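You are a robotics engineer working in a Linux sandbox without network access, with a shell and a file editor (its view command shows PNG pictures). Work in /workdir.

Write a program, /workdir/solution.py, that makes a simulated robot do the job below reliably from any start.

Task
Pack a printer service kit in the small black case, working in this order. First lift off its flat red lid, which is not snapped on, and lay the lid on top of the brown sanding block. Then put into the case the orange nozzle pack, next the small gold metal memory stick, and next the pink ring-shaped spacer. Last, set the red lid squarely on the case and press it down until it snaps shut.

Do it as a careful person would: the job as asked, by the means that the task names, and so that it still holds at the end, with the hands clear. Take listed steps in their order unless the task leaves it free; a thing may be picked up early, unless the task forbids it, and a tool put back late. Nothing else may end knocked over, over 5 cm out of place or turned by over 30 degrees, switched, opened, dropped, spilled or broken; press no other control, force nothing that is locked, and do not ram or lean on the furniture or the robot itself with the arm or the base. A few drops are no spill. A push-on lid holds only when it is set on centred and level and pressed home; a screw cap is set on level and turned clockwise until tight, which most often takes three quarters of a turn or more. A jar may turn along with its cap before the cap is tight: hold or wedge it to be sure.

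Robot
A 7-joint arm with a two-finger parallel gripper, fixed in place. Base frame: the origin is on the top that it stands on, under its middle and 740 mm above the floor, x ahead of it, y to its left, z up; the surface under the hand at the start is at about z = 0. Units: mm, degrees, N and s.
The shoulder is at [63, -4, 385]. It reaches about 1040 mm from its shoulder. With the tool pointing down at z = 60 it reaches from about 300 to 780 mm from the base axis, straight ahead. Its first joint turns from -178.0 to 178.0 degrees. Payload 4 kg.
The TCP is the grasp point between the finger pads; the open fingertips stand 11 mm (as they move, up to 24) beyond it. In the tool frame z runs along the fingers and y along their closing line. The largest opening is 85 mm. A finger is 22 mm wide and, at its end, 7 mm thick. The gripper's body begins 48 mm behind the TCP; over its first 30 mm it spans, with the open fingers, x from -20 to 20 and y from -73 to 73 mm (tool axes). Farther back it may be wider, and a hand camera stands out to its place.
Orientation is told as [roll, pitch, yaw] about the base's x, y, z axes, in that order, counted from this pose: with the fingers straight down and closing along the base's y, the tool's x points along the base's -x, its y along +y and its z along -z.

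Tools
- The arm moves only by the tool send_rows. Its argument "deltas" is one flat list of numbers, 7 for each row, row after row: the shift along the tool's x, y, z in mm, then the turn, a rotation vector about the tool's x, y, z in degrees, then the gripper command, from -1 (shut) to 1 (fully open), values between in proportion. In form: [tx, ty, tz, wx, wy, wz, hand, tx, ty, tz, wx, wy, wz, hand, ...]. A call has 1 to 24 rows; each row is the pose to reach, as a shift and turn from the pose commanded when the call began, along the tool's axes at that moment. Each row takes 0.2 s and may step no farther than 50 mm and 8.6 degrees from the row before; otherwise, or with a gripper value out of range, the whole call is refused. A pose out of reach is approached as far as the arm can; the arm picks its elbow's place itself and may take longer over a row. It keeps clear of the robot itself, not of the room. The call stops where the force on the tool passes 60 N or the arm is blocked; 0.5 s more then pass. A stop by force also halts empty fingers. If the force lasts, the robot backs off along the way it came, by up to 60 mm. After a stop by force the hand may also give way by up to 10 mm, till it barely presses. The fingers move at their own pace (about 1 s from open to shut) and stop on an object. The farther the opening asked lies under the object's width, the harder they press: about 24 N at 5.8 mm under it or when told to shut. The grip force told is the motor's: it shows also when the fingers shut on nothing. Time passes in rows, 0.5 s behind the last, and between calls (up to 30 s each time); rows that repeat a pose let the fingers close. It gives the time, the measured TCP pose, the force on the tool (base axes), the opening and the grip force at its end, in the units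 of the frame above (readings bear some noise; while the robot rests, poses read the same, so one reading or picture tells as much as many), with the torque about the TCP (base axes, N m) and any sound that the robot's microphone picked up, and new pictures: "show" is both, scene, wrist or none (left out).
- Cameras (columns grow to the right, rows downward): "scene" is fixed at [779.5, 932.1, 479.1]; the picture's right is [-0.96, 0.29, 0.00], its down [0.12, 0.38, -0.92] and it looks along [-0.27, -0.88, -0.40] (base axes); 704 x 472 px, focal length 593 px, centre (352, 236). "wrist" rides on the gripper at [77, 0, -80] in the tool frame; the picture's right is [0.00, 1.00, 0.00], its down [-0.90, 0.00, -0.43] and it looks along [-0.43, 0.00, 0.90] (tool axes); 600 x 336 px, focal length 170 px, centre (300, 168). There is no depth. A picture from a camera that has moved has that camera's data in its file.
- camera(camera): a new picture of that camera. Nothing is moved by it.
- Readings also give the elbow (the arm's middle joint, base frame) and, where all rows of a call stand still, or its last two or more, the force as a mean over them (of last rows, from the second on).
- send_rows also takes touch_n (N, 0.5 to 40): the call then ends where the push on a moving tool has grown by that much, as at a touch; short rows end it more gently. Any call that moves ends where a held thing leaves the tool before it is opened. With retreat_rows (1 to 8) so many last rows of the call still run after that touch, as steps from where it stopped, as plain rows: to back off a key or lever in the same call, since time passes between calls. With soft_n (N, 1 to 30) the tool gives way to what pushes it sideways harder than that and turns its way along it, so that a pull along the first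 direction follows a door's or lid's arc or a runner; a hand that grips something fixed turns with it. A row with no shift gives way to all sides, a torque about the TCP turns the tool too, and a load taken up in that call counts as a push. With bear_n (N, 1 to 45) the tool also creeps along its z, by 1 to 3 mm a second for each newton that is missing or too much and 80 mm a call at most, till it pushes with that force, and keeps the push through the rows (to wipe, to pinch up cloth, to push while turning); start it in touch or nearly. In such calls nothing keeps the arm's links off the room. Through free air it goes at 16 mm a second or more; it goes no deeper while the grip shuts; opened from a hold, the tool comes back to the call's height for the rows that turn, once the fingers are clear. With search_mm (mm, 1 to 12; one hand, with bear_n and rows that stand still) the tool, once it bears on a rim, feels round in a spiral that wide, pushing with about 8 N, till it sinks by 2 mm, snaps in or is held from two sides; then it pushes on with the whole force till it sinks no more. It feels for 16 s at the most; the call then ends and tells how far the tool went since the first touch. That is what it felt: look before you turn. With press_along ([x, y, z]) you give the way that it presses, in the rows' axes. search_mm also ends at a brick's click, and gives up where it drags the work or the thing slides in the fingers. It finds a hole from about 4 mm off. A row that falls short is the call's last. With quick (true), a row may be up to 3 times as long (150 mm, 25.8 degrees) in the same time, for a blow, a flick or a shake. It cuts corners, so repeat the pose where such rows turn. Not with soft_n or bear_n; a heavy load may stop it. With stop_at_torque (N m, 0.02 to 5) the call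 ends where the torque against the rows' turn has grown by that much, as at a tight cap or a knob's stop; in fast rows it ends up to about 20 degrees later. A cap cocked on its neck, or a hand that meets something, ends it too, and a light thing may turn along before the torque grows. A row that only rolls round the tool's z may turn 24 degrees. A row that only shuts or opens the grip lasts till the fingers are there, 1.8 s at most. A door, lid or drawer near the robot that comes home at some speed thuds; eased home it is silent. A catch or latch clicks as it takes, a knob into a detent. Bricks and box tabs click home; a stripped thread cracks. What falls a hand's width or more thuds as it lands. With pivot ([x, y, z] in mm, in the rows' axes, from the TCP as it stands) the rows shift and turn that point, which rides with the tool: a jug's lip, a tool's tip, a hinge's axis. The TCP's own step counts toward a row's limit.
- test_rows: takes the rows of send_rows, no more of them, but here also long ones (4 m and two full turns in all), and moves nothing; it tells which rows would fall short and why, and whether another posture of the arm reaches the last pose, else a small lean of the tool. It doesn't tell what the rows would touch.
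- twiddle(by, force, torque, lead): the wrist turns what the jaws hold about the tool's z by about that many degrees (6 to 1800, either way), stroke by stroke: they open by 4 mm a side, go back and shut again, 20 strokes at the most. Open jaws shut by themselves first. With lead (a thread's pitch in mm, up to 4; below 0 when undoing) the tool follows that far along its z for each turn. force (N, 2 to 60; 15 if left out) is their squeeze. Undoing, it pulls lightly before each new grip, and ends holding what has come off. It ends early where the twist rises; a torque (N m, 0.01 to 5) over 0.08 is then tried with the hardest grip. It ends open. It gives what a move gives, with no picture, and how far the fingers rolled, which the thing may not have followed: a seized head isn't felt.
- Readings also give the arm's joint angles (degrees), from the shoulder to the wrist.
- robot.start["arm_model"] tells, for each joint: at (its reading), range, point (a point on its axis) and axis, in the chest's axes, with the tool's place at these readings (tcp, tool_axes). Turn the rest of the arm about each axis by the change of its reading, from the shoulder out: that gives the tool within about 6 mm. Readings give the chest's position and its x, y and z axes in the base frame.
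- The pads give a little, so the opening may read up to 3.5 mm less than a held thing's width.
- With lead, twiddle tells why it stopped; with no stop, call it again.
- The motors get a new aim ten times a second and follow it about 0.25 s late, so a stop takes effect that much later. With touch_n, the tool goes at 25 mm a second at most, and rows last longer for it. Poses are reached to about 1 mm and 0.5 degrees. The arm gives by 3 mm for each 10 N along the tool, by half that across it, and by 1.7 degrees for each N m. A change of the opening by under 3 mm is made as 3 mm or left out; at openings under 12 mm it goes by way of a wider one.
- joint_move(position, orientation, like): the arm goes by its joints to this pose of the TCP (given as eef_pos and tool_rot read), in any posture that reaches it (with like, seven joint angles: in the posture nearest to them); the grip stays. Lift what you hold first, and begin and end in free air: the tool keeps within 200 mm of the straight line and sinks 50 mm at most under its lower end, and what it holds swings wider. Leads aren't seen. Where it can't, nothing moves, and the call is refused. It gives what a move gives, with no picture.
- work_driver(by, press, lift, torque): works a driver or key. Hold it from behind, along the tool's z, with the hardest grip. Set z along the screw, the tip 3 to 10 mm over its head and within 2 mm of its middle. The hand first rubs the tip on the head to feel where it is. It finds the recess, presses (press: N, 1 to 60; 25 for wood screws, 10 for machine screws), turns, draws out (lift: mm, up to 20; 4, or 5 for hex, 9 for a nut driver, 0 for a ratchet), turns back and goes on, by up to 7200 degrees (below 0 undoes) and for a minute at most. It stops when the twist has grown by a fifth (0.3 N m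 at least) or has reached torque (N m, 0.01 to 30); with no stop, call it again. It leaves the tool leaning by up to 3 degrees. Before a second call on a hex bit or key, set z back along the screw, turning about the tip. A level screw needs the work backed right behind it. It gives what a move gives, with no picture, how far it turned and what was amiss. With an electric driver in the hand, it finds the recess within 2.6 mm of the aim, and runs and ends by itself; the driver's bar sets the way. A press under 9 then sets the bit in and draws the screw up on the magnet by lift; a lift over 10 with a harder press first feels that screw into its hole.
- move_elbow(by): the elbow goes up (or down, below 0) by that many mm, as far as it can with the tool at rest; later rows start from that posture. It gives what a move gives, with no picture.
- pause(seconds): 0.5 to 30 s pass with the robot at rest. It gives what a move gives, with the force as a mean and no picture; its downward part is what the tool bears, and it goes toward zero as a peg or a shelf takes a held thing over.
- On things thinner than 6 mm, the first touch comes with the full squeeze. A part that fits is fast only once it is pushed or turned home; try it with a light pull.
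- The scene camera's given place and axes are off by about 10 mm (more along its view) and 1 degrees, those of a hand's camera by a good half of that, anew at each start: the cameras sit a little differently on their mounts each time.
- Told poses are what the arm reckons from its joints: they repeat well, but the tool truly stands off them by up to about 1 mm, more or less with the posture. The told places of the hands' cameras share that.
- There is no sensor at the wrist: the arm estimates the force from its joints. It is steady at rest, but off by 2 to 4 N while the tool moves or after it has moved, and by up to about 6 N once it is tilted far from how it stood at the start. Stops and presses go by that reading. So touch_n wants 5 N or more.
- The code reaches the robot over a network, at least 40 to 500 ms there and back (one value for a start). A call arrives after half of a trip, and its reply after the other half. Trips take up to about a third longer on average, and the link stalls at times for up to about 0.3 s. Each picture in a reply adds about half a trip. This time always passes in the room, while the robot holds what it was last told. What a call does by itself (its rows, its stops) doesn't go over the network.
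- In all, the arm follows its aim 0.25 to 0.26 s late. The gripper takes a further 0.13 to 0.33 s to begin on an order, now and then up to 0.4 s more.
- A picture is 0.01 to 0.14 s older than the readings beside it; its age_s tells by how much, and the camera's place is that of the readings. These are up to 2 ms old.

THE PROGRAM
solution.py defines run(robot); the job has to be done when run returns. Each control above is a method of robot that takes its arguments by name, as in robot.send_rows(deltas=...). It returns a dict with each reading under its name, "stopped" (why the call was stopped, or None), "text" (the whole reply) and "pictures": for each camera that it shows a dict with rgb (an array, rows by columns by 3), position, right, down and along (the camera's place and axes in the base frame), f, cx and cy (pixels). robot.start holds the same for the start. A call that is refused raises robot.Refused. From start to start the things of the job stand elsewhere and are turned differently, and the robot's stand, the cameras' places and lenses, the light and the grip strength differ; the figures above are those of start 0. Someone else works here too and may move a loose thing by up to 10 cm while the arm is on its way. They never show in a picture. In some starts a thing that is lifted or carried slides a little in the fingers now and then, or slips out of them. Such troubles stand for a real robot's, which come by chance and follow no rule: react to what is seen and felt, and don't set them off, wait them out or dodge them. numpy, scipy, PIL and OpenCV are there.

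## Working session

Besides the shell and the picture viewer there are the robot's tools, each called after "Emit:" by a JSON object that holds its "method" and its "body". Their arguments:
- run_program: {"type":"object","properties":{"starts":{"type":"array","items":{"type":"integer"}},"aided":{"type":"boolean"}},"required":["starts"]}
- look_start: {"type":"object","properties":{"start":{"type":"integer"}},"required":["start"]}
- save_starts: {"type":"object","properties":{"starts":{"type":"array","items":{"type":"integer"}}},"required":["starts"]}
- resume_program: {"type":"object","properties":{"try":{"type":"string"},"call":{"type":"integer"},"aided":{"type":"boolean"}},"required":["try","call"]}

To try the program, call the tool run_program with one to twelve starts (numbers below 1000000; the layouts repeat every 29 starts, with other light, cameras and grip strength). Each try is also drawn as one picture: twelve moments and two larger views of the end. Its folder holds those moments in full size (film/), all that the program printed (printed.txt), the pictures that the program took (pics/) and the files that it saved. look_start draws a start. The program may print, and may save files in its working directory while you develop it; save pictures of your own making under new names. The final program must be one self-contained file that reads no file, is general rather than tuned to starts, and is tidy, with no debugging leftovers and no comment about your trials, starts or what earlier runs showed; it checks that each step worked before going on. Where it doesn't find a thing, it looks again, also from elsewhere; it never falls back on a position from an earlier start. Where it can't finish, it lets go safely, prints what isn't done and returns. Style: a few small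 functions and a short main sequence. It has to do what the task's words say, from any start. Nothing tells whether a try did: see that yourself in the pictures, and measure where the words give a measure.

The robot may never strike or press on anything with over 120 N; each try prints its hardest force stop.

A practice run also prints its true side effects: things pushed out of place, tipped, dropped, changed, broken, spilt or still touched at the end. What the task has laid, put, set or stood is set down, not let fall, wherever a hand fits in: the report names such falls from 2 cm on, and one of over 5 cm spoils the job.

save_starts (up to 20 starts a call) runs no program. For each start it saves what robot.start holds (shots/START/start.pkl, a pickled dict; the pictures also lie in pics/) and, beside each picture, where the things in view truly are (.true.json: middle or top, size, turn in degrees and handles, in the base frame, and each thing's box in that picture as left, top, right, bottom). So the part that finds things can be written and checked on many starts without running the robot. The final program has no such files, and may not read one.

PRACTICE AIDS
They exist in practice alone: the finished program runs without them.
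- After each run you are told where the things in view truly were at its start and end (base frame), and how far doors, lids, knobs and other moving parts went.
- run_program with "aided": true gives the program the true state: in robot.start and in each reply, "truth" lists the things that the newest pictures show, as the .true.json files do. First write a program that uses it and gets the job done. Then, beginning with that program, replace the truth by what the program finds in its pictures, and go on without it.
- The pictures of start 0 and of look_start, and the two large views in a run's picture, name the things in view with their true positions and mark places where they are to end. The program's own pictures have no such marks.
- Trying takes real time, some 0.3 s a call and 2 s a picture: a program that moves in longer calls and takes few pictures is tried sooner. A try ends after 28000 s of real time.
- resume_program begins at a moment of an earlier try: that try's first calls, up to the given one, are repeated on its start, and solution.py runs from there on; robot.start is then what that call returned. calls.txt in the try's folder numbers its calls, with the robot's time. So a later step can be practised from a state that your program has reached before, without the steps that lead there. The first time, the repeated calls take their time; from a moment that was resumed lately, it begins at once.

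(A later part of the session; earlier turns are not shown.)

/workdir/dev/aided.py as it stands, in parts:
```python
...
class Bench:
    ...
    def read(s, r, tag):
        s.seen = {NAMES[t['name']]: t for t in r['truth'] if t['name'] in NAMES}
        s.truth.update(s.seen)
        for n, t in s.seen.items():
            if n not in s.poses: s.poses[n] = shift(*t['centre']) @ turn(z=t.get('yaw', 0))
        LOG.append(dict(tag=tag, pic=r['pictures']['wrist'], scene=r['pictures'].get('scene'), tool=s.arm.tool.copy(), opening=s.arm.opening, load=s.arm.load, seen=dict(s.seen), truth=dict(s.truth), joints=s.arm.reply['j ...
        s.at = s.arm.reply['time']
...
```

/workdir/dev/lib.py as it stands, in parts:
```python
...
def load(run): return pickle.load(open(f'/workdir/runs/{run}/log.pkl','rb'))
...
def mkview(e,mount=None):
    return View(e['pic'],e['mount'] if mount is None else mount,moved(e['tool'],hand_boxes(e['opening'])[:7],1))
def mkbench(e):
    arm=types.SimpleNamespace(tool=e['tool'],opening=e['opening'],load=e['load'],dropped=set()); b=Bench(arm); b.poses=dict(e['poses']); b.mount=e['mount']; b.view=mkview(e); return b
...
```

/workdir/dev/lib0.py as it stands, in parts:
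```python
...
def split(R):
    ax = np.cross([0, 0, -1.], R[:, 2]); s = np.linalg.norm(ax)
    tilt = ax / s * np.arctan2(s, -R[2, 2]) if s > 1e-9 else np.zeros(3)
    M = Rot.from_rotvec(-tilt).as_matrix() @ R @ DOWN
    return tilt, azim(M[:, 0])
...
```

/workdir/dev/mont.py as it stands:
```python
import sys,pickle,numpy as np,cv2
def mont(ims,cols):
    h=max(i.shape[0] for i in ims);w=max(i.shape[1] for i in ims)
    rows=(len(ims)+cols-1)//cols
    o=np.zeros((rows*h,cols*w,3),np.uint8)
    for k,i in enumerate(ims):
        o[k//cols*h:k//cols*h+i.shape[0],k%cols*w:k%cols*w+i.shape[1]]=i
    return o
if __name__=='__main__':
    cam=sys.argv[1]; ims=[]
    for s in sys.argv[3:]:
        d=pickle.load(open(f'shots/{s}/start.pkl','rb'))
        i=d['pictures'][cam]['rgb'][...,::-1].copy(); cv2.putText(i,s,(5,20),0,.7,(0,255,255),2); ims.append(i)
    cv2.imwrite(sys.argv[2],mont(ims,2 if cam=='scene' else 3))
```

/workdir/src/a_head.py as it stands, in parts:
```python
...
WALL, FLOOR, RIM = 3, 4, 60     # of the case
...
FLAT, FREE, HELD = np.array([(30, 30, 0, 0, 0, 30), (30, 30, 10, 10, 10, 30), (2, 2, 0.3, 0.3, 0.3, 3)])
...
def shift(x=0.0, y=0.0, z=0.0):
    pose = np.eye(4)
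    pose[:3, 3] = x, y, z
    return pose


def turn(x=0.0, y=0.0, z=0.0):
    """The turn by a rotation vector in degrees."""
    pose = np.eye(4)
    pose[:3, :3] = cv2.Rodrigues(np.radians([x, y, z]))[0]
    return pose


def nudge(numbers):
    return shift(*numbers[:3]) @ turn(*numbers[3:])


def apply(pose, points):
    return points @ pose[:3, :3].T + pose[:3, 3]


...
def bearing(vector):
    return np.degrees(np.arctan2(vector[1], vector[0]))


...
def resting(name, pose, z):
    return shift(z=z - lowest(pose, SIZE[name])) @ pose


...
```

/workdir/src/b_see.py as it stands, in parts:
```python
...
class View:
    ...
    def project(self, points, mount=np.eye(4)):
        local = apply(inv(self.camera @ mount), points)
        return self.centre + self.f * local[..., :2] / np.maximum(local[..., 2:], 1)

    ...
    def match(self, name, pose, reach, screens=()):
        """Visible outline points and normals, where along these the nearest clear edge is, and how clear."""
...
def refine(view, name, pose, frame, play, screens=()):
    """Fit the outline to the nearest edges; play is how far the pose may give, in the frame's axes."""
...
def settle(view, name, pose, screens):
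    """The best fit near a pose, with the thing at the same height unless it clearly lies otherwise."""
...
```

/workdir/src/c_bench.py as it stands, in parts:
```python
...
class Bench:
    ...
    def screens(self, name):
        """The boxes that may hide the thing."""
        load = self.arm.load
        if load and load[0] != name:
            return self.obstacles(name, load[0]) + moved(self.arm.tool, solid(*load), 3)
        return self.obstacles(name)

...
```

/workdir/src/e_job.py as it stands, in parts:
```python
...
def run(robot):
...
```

View /tmp/o.png

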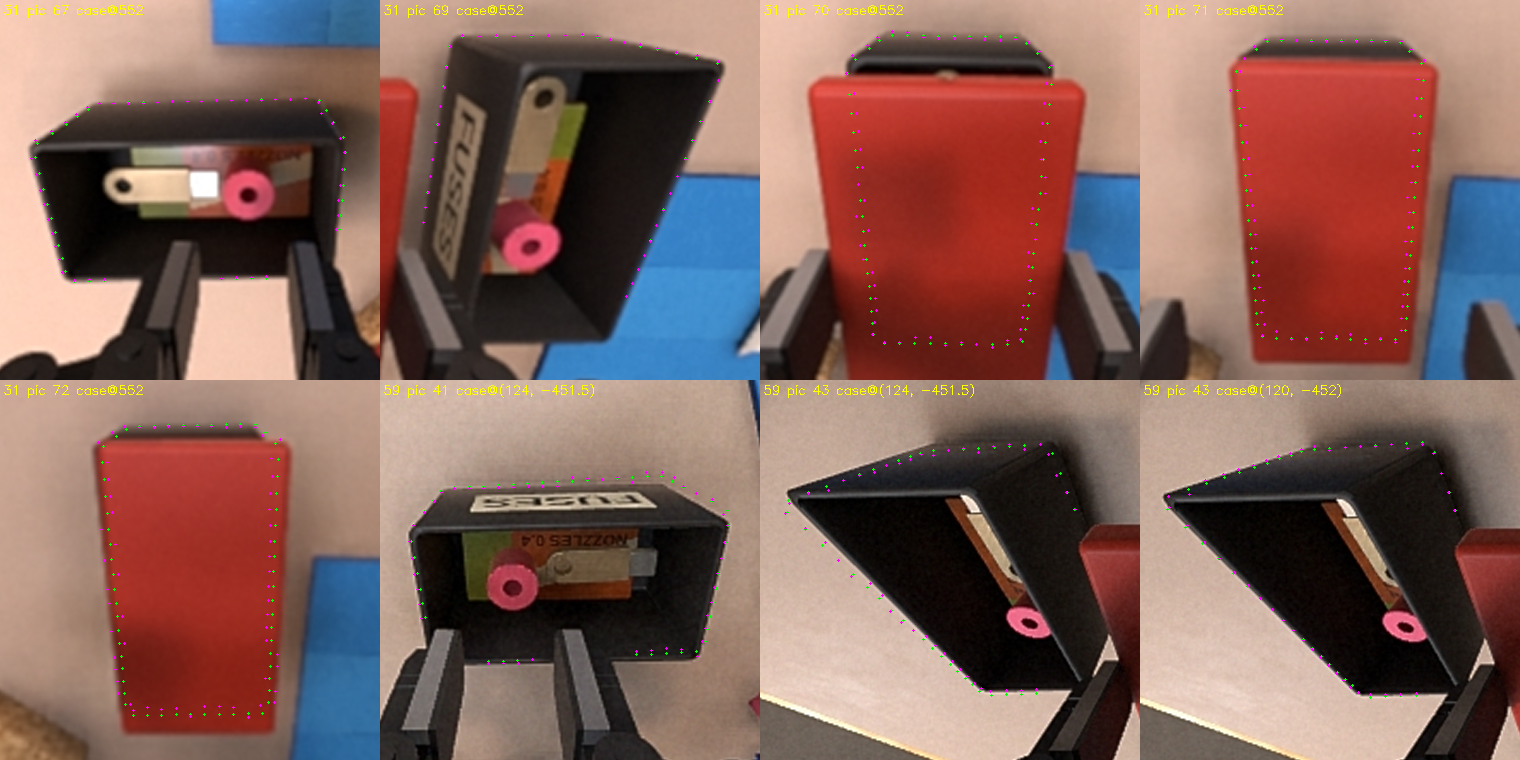

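```bash
cd /workdir; grep -E "fit|mount|joint_move" runs/061_start300059/events.txt | head -24 | cut -c1-130; grep "fit case" runs/061_start300059/events.txt; python3 - <<'E'
import glob,re,collections,pickle
C=collections.Counter()
for f in sorted(glob.glob('runs/0[346]*/events.txt')):
    ev=[l for l in open(f).read().split('\n') if re.match(r'\d+ #',l)]
    k=[i for i,l in enumerate(ev) if 'snap' in l.split(']')[-1]]
    if not k: continue
    l=ev[k[0]]; w=float(re.search(r' w([\d.]+)/',l)[1]); fz=float(re.search(r'F\[.*?, .*?, (.*?)\]',l)[1])
    key='setdown' if w>50 else 'touch' if 'stopped in row' in l else f'press{round(fz,-1):.0f}'
    C[key]+=1
    if key not in('setdown','touch','press20'): print(f.split('/')[1],key)
print(C)
T=[]
for f in sorted(glob.glob('runs/0[2346]*/log.pkl')):
    ev=open(f[:-7]+'events.txt').read() if glob.glob(f[:-7]+'events.txt') else ''
    m=re.findall(r'fit case [\d.]+ \[(.*?),',ev)
    if m and abs(float(m[0]))<10: T.append(f.split('/')[1])
print(len(T),T[:3],T[-8:])
E
```

```text
3 #2 joint_move [127.6, -448.8, 358.7] [-82, 22, -1, 88, 0, 70, -72] w85.1/0.1 F[-0.3, 1.4, -1.1] None None
8 #3 joint_move [127.1, -449.2, 260.4] [-83, 23, 0, 108, -3, 39, 11] w85.1/0.0 F[-1.1, 0.1, -1.3] None None
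12 #6 joint_move [127.5, -449.9, 312.8] [-82, 25, 0, 93, 0, 62, 7] w85.1/0.1 F[-0.9, 1.6, -3.3] None None
12 fit lid 0.98 [129.0, -453.0, 83.0] moved 3
15 #8 joint_move [129.2, -451.9, 202.7] [-81, 34, 0, 101, -1, 45, 8] w85.1/0.0 F[-0.6, 0.1, -1.2] None None
15 fit lid 0.95 [128.0, -454.0, 83.0] moved 2
18 #10 joint_move [106.0, -376.7, 255.0] [-89, 11, -1, 136, -32, 11, 45] w85.1/0.3 F[-2.4, -0.9, -2.7] None None
18 fit lid 0.99 [126.0, -447.0, 83.0] moved 7
23 #12 joint_move [128.5, -453.8, 213.3] [-83, 33, -2, 100, 1, 47, 106] w85.1/0.1 F[-0.4, 0.7, -1.3] None None
23 fit lid 0.95 [128.0, -445.0, 83.0] moved 9
34 #14 joint_move [128.5, -454.3, 212.4] [-79, 33, 3, 100, -2, 46, -90] w85.1/0.0 F[-1.4, 0.1, -1.1] None None
34 fit lid 0.89 [120.0, -453.0, 82.0] moved 8
41 #16 joint_move [135.2, -478.8, 230.2] [-81, 41, 0, 82, 2, 67, 6] w85.1/0.1 F[-0.6, 0.2, -0.4] None None
41 fit lid 0.87 [130.0, -456.0, 83.0] moved 3
45 #18 joint_move [128.4, -454.1, 152.9] [-82, 39, -1, 103, 1, 38, 7] w85.1/0.1 F[0.3, 1.2, -0.7] None None
45 fit lid 0.88 [128.0, -455.0, 83.0] moved 1
45 mount [ 2.6 -0.2 16.4]
48 #21 joint_move [45.9, -312.0, 232.9] [-83, 27, 2, 111, 8, 59, -8] w85.1/0.1 F[0.7, 1.2, -0.4] None None
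48 fit block 1.18 [5.0, -252.0, 15.0] moved 5
51 #23 joint_move [25.1, -284.2, 128.8] [-88, 38, 0, 121, 14, 38, -14] w85.1/0.2 F[0.6, 0.0, -1.0] None None
51 fit block 1.16 [5.0, -253.0, 15.0] moved 1
55 #26 joint_move [102.6, -469.0, 250.1] [-89, 21, -2, 121, -17, 14, 26] w85.1/0.1 F[-2.9, 0.1, -2.1] None None
59 #28 joint_move [213.6, -489.9, 225.4] [-80, 31, 0, 106, -25, 31, 38] w85.1/0.1 F[-2.0, 0.0, -2.5] None None
59 fit pack 0.87 [270.0, -537.0, 9.0] moved 2
148 fit case 0.8 [123.0, -452.0, 30.0] moved 1
160 fit case 0.76 [123.0, -450.0, 30.0] moved 2
170 fit case 0.88 [123.0, -450.0, 30.0] moved 0
196 fit case 0.67 [122.0, -452.0, 30.0] moved 3
199 fit case 0.65 [123.0, -450.0, 30.0] moved 3
210 fit case 0.58 [124.0, -449.0, 30.0] moved 1
236 fit case 0.97 [119.0, -449.0, 30.0] moved 4
238 fit case 0.98 [123.0, -450.0, 30.0] moved 3
248 fit case 0.97 [123.0, -450.0, 30.0] moved 0
269 fit case 0.69 [120.0, -452.0, 30.0] moved 4
273 fit case 0 [126.0, -457.0, 30.0] moved 7
061_start300031 press-0
Counter({'touch': 68, 'press20': 18, 'setdown': 3, 'press-0': 1})
38 ['020_start22', '020_start26', '020_start27'] ['032_start45', '032_start46', '036_start40', '036_start42', '036_start45', '036_start48', '036_start49', '036_start50']
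```

```bash
cd /workdir; cat > dev/calib.py <<'E'
"""recalibrate offline with extra lens parameters"""
import sys; sys.path.insert(0,'/workdir/dev')
from lib import *
import multiprocessing,re
def shots_of(L):
    k=next(i for i,e in enumerate(L) if not np.allclose(e['mount'],np.eye(4)))
    return k,L[k]['mount'],L[k]['poses']['lid']
def work(run):
    L=load(run); k,mount,lid=shots_of(L); S=[]
    for e in L[max(0,k-7):k]:
        v=mkview(e,mount); f=refine(v,'lid',lid,shift(*lid[:3,3]),FREE)
        if f.score>.7: S.append((v,v.match('lid',f.pose,1.5)))
    def fit(free):
        play=np.r_[8,8,8,1,1,1,FLAT,.02,.02,.3]*np.r_[np.ones(12),free]
        def mis(n):
            x=n*play; m,c=nudge(x[:6]),nudge(x[6:12]); out=[]
            for v,(p,nr,ed,cl) in S:
                q=(v.project(apply(lid@c,p),m)-v.centre); q=q*(1+x[12]+x[13]*((q/v.f)**2).sum(1,keepdims=True))+v.centre
                out.append(cl*((q*nr).sum(1)+x[14]-ed))
            return np.concatenate(out+[n])
        r=least_squares(mis,np.zeros(15),loss='soft_l1',f_scale=.4); x=r.x*play
        return f'{np.sqrt((r.fun[:-15]**2).mean()):.3f} dz{x[2]:5.1f} dy{x[1]:5.1f} {(x[12:]*(100,100,1))[np.array(free)>0].round(2)}'
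    return f'{run[4:]:12} n{len(S)} mz{mount[2,3]:5.1f} | '+' | '.join(fit(f) for f in((0,0,0),(1,0,0),(0,1,0),(0,0,1)))
if __name__=='__main__':
    runs=[os.path.basename(d) for p in sys.argv[1:] for d in sorted(glob.glob(f'/workdir/runs/{p}*'))]
    with multiprocessing.Pool(2) as P: print('\n'.join(P.map(work,runs,1)))
E
OMP_NUM_THREADS=1 timeout 500 python3 dev/calib.py 061
```

```text
start300014  n7 mz-11.9 | 0.531 dz -0.1 dy -0.1 [] | 0.530 dz  0.9 dy -0.3 [-0.52] | 0.531 dz -0.1 dy -0.1 [-0.08] | 0.513 dz  0.7 dy  0.1 [-0.16]
start300031  n7 mz -2.8 | 0.436 dz -0.2 dy -0.2 [] | 0.429 dz  2.1 dy -0.5 [-1.17] | 0.436 dz -0.2 dy -0.2 [0.07] | 0.411 dz  1.1 dy  0.0 [-0.23]
start300059  n7 mz 16.4 | 0.359 dz -0.1 dy  0.2 [] | 0.345 dz  2.6 dy -0.4 [-1.35] | 0.359 dz  0.1 dy  0.1 [-0.95] | 0.353 dz  0.5 dy  0.2 [-0.1]
start300064  n7 mz  1.2 | 0.250 dz  0.2 dy  0.5 [] | 0.250 dz  0.3 dy  0.5 [-0.04] | 0.243 dz  0.6 dy  0.5 [-1.6] | 0.217 dz  1.1 dy  0.5 [-0.18]
start300069  n7 mz-13.9 | 0.342 dz -0.1 dy -0.2 [] | 0.324 dz  3.3 dy -0.9 [-1.64] | 0.340 dz  0.0 dy -0.2 [-0.76] | 0.337 dz  0.7 dy -0.1 [-0.15]
start300092  n7 mz  3.6 | 0.255 dz -0.1 dy -0.0 [] | 0.254 dz  0.5 dy -0.1 [-0.3] | 0.255 dz -0.1 dy -0.0 [-0.16] | 0.252 dz  0.2 dy  0.0 [-0.05]
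start300124  n7 mz-11.4 | 0.362 dz  0.0 dy -0.1 [] | 0.363 dz  0.4 dy -0.1 [-0.18] | 0.362 dz  0.0 dy -0.1 [-0.18] | 0.359 dz -0.1 dy -0.1 [0.02]
start300129  n7 mz  4.4 | 0.445 dz  0.1 dy -0.1 [] | 0.439 dz  2.2 dy -0.5 [-1.05] | 0.445 dz  0.1 dy -0.1 [0.05] | 0.426 dz  1.2 dy  0.1 [-0.19]
start300162  n7 mz-13.1 | 0.250 dz -0.1 dy  0.1 [] | 0.244 dz  1.5 dy -0.3 [-0.8] | 0.249 dz -0.0 dy  0.1 [-0.27] | 0.246 dz  0.4 dy  0.1 [-0.09]
start300172  n7 mz -1.4 | 0.329 dz -0.2 dy -0.4 [] | 0.324 dz  1.8 dy -0.7 [-0.98] | 0.328 dz -0.3 dy -0.3 [0.66] | 0.314 dz  1.0 dy -0.4 [-0.21]
start507344  n7 mz -5.4 | 0.299 dz -0.1 dy -0.1 [] | 0.292 dz  1.2 dy -0.4 [-0.65] | 0.296 dz -0.3 dy -0.1 [1.06] | 0.252 dz  1.8 dy -0.1 [-0.32]
start904773  n7 mz 10.7 | 0.356 dz  0.3 dy  1.0 [] | 0.355 dz -0.1 dy  1.0 [0.19] | 0.354 dz  0.4 dy  1.0 [-0.61] | 0.347 dz -0.1 dy  1.1 [0.09]
```

```bash
cd /workdir; cat > dev/square.py <<'E'
"""case pose for the last lid placement: side view against the view past the held lid"""
import sys; sys.path.insert(0,'/workdir/dev')
from lib import *
import multiprocessing
def work(run):
    L=load(run)
    ks=[i for i,e in enumerate(L) if e['load'] and e['load'][0]=='lid' and 'spacer' in e['poses'] and e['poses']['spacer'][2,3]>20]
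    if len(ks)<2 or ks[-1]-ks[-2]!=1 or ks[-1]+1>=len(L): return None
    a,b=L[ks[-2]],L[ks[-1]]; before,side=a['poses']['case'],b['poses']['case']
    B=mkbench(b); scr=B.screens('case'); v=B.view
    n=len(v.match('case',side,2,scr)[0])
    top=refine(v,'case',side,side,np.array((3,3,0,0,0,1)),scr).pose
    B2=mkbench(L[ks[-1]+1]); lid=settle(B2.view,'lid',resting('lid',side,RIM),[]).pose; B2.poses['lid']=lid
    after=refine(B2.view,'case',side,side,np.array((3,3,0,0,0,1)),B2.screens('case')).pose
    t=b['seen'].get('case'); ref=shift(*t['centre']) @ turn(z=bearing(side[:,0])) if t else side
    d=lambda p:(inv(ref)@p)[:2,3]
    return run,bool(t),n,np.array([d(before),d(side),d(top),d(after),d(lid)])
if __name__=='__main__':
    runs=[d.split('/')[3] for p in sys.argv[1:] for d in sorted(glob.glob(f'/workdir/runs/{p}*/log.pkl'))]
    with multiprocessing.Pool(2) as P: R=[r for r in P.map(work,runs,1) if r]
    np.set_printoptions(precision=1,suppress=True,linewidth=160)
    for aided in (True,False):
        X=np.array([r[3] for r in R if r[1]==aided])
        if not len(X): continue
        print('aided',aided,len(X),'(before, side, top, after, lid) x (along, across)'); print(' mean',X.mean(0).ravel()); print(' rms ',np.sqrt((X**2).mean(0)).ravel()); print(' max ',abs(X).max(0).ravel())
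    print('points',np.percentile([r[2] for r in R],[0,10,50,100]))
    for r in R:
        if abs(r[3]).max()>2.2: print(r[0],r[1],r[2],r[3].ravel())
E
OMP_NUM_THREADS=1 timeout 550 python3 dev/square.py 03 04 061
```

```text
aided True 17 (before, side, top, after, lid) x (along, across)
 mean [-0.1 -0.1 -0.1  0.1 -0.2  0.3 -0.4  0.5 -0.2  0.2]
 rms  [0.7 1.  0.7 0.9 1.2 1.2 2.1 1.6 1.1 1.1]
 max  [1.4 2.1 1.6 2.  2.9 3.2 3.9 2.6 2.4 2.6]
aided False 70 (before, side, top, after, lid) x (along, across)
 mean [ 0.1 -0.  -0.  -0.  -0.   0.4 -0.1 -0.1 -0.1 -0. ]
 rms  [0.9 0.7 0.  0.  1.1 1.3 1.8 0.9 0.8 0.4]
 max  [3.4 2.6 0.  0.  3.2 4.  4.1 3.  2.  1. ]
points [ 7. 13. 15. 24.]
030_start33 True 14 [-1.   1.  -1.2  1.8 -0.9  0.6 -1.9  1.5 -2.4  2.6]
030_start35 True 14 [-0.9 -0.4  0.1  0.5 -0.3  0.8 -2.1  2.6 -0.3  0.9]
031_start30 True 14 [-0.7 -0.9  1.1  0.8  0.7  1.   3.9  2.5  2.1  1.1]
031_start32 True 14 [-0.6 -0.8 -0.8 -0.3 -0.5 -0.6 -3.3  1.7 -1.8 -0.5]
031_start36 True 18 [ 0.3 -0.2 -0.2 -0.   1.2 -0.4  3.  -0.6 -0.1  0.1]
032_start43 True 15 [ 0.3  1.5 -0.   0.6  2.  -3.2  3.  -2.1  0.9  0.5]
032_start45 True 14 [ 1.3  0.9  1.  -0.4 -2.4  2.2 -2.   2.3 -0.4  0.5]
033_start201 False 19 [-0.2 -0.1 -0.   0.  -0.6 -0.3 -2.9  0.4 -0.3  0.3]
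033_start202 False 16 [ 0.3  0.1  0.  -0.   0.1  0.6  4.1 -2.5  1.3  0. ]
033_start207 False 14 [ 0.5 -0.9  0.   0.  -1.7  2.7 -2.  -0.1 -0.5  0.2]
033_start208 False 13 [ 0.  -0.4  0.   0.   2.3  2.   3.1 -1.4  1.3 -0. ]
034_start202 False 14 [-0.   0.2  0.   0.  -0.1  0.4  3.5 -1.8  1.  -0.1]
036_start42 True 13 [-0.7  0.2 -0.8  1.2 -1.2  0.2 -2.2  1.6 -1.1  1.6]
036_start49 True 16 [-0.5 -0.9 -1.6 -0.8 -2.9  1.8 -2.1  1.1 -1.1 -0.7]
039_start102 False 11 [ 1.  -0.   0.  -0.  -0.2  3.8 -1.5  1.5 -1.2  0. ]
040_start221 False 18 [-1.8  2.6  0.  -0.  -1.1  0.7 -1.5  0.8 -0.9  0.5]
040_start224 False 14 [ 0.1 -0.5  0.   0.  -3.2  2.6 -2.9  0.4 -1.2  0.9]
040_start231 False 13 [-0.4 -0.2 -0.   0.   1.7 -2.2  3.  -3.   1.1  0.3]
041_start234 False 13 [ 0.  -0.5  0.   0.   2.3  2.1  2.6 -0.1  0.6  0.6]
041_start238 False 14 [-0.6 -0.4  0.   0.  -0.2 -0.7 -3.4  1.8 -1.7 -0.1]
041_start239 False 19 [-0.7  0.6  0.   0.   1.4  0.1  2.8 -1.5  0.2 -1. ]
045_start1013 False 19 [-1.1  0.2 -0.  -0.  -1.9  1.1  2.3 -1.3  1.3 -0.3]
045_start1043 False 14 [ 0.1 -0.5  0.   0.  -3.   2.6 -2.7  0.6 -0.6 -0.1]
045_start237 False 13 [-0.7 -0.1  0.   0.  -2.8  3.4 -2.9  0.3 -1.3 -0.5]
046_start1020 False 14 [-0.3  0.3  0.   0.  -0.1 -0.2 -4.   2.9 -1.3  0.2]
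046_start1025 False 14 [-0.3  0.8  0.   0.   0.8  0.6  2.5 -0.4  0.6 -0.3]
046_start1031 False 18 [-0.6 -0.9  0.   0.  -1.1 -0.3 -3.   1.6 -1.4  0. ]
061_start300059 False 20 [ 3.4 -1.1  0.   0.  -0.6  2.4  2.9 -0.8 -0.1  0.8]
061_start904773 False 11 [-0.   1.4  0.   0.  -1.5  4.  -1.9 -0.8 -0.6  0. ]
```

```bash
cd /workdir && ls runs | tail -5 && cat build.sh && wc -l src/*.py && awk 'length>120' src/*.py
```

```text
061_start300129
061_start300162
061_start300172
061_start507344
061_start904773
#!/bin/sh
cd /workdir; cat src/a_head.py src/b_see.py src/c_bench.py src/d_plan.py src/e_job.py > solution.py
[ "$1" = final ] || cat dev/debug.py >> solution.py
[ "$1" = drop ] && cat dev/inject.py >> solution.py
python3 -m py_compile solution.py && wc -l solution.py
  297 src/a_head.py
  242 src/b_see.py
  235 src/c_bench.py
  165 src/d_plan.py
  239 src/e_job.py
 1178 total
```

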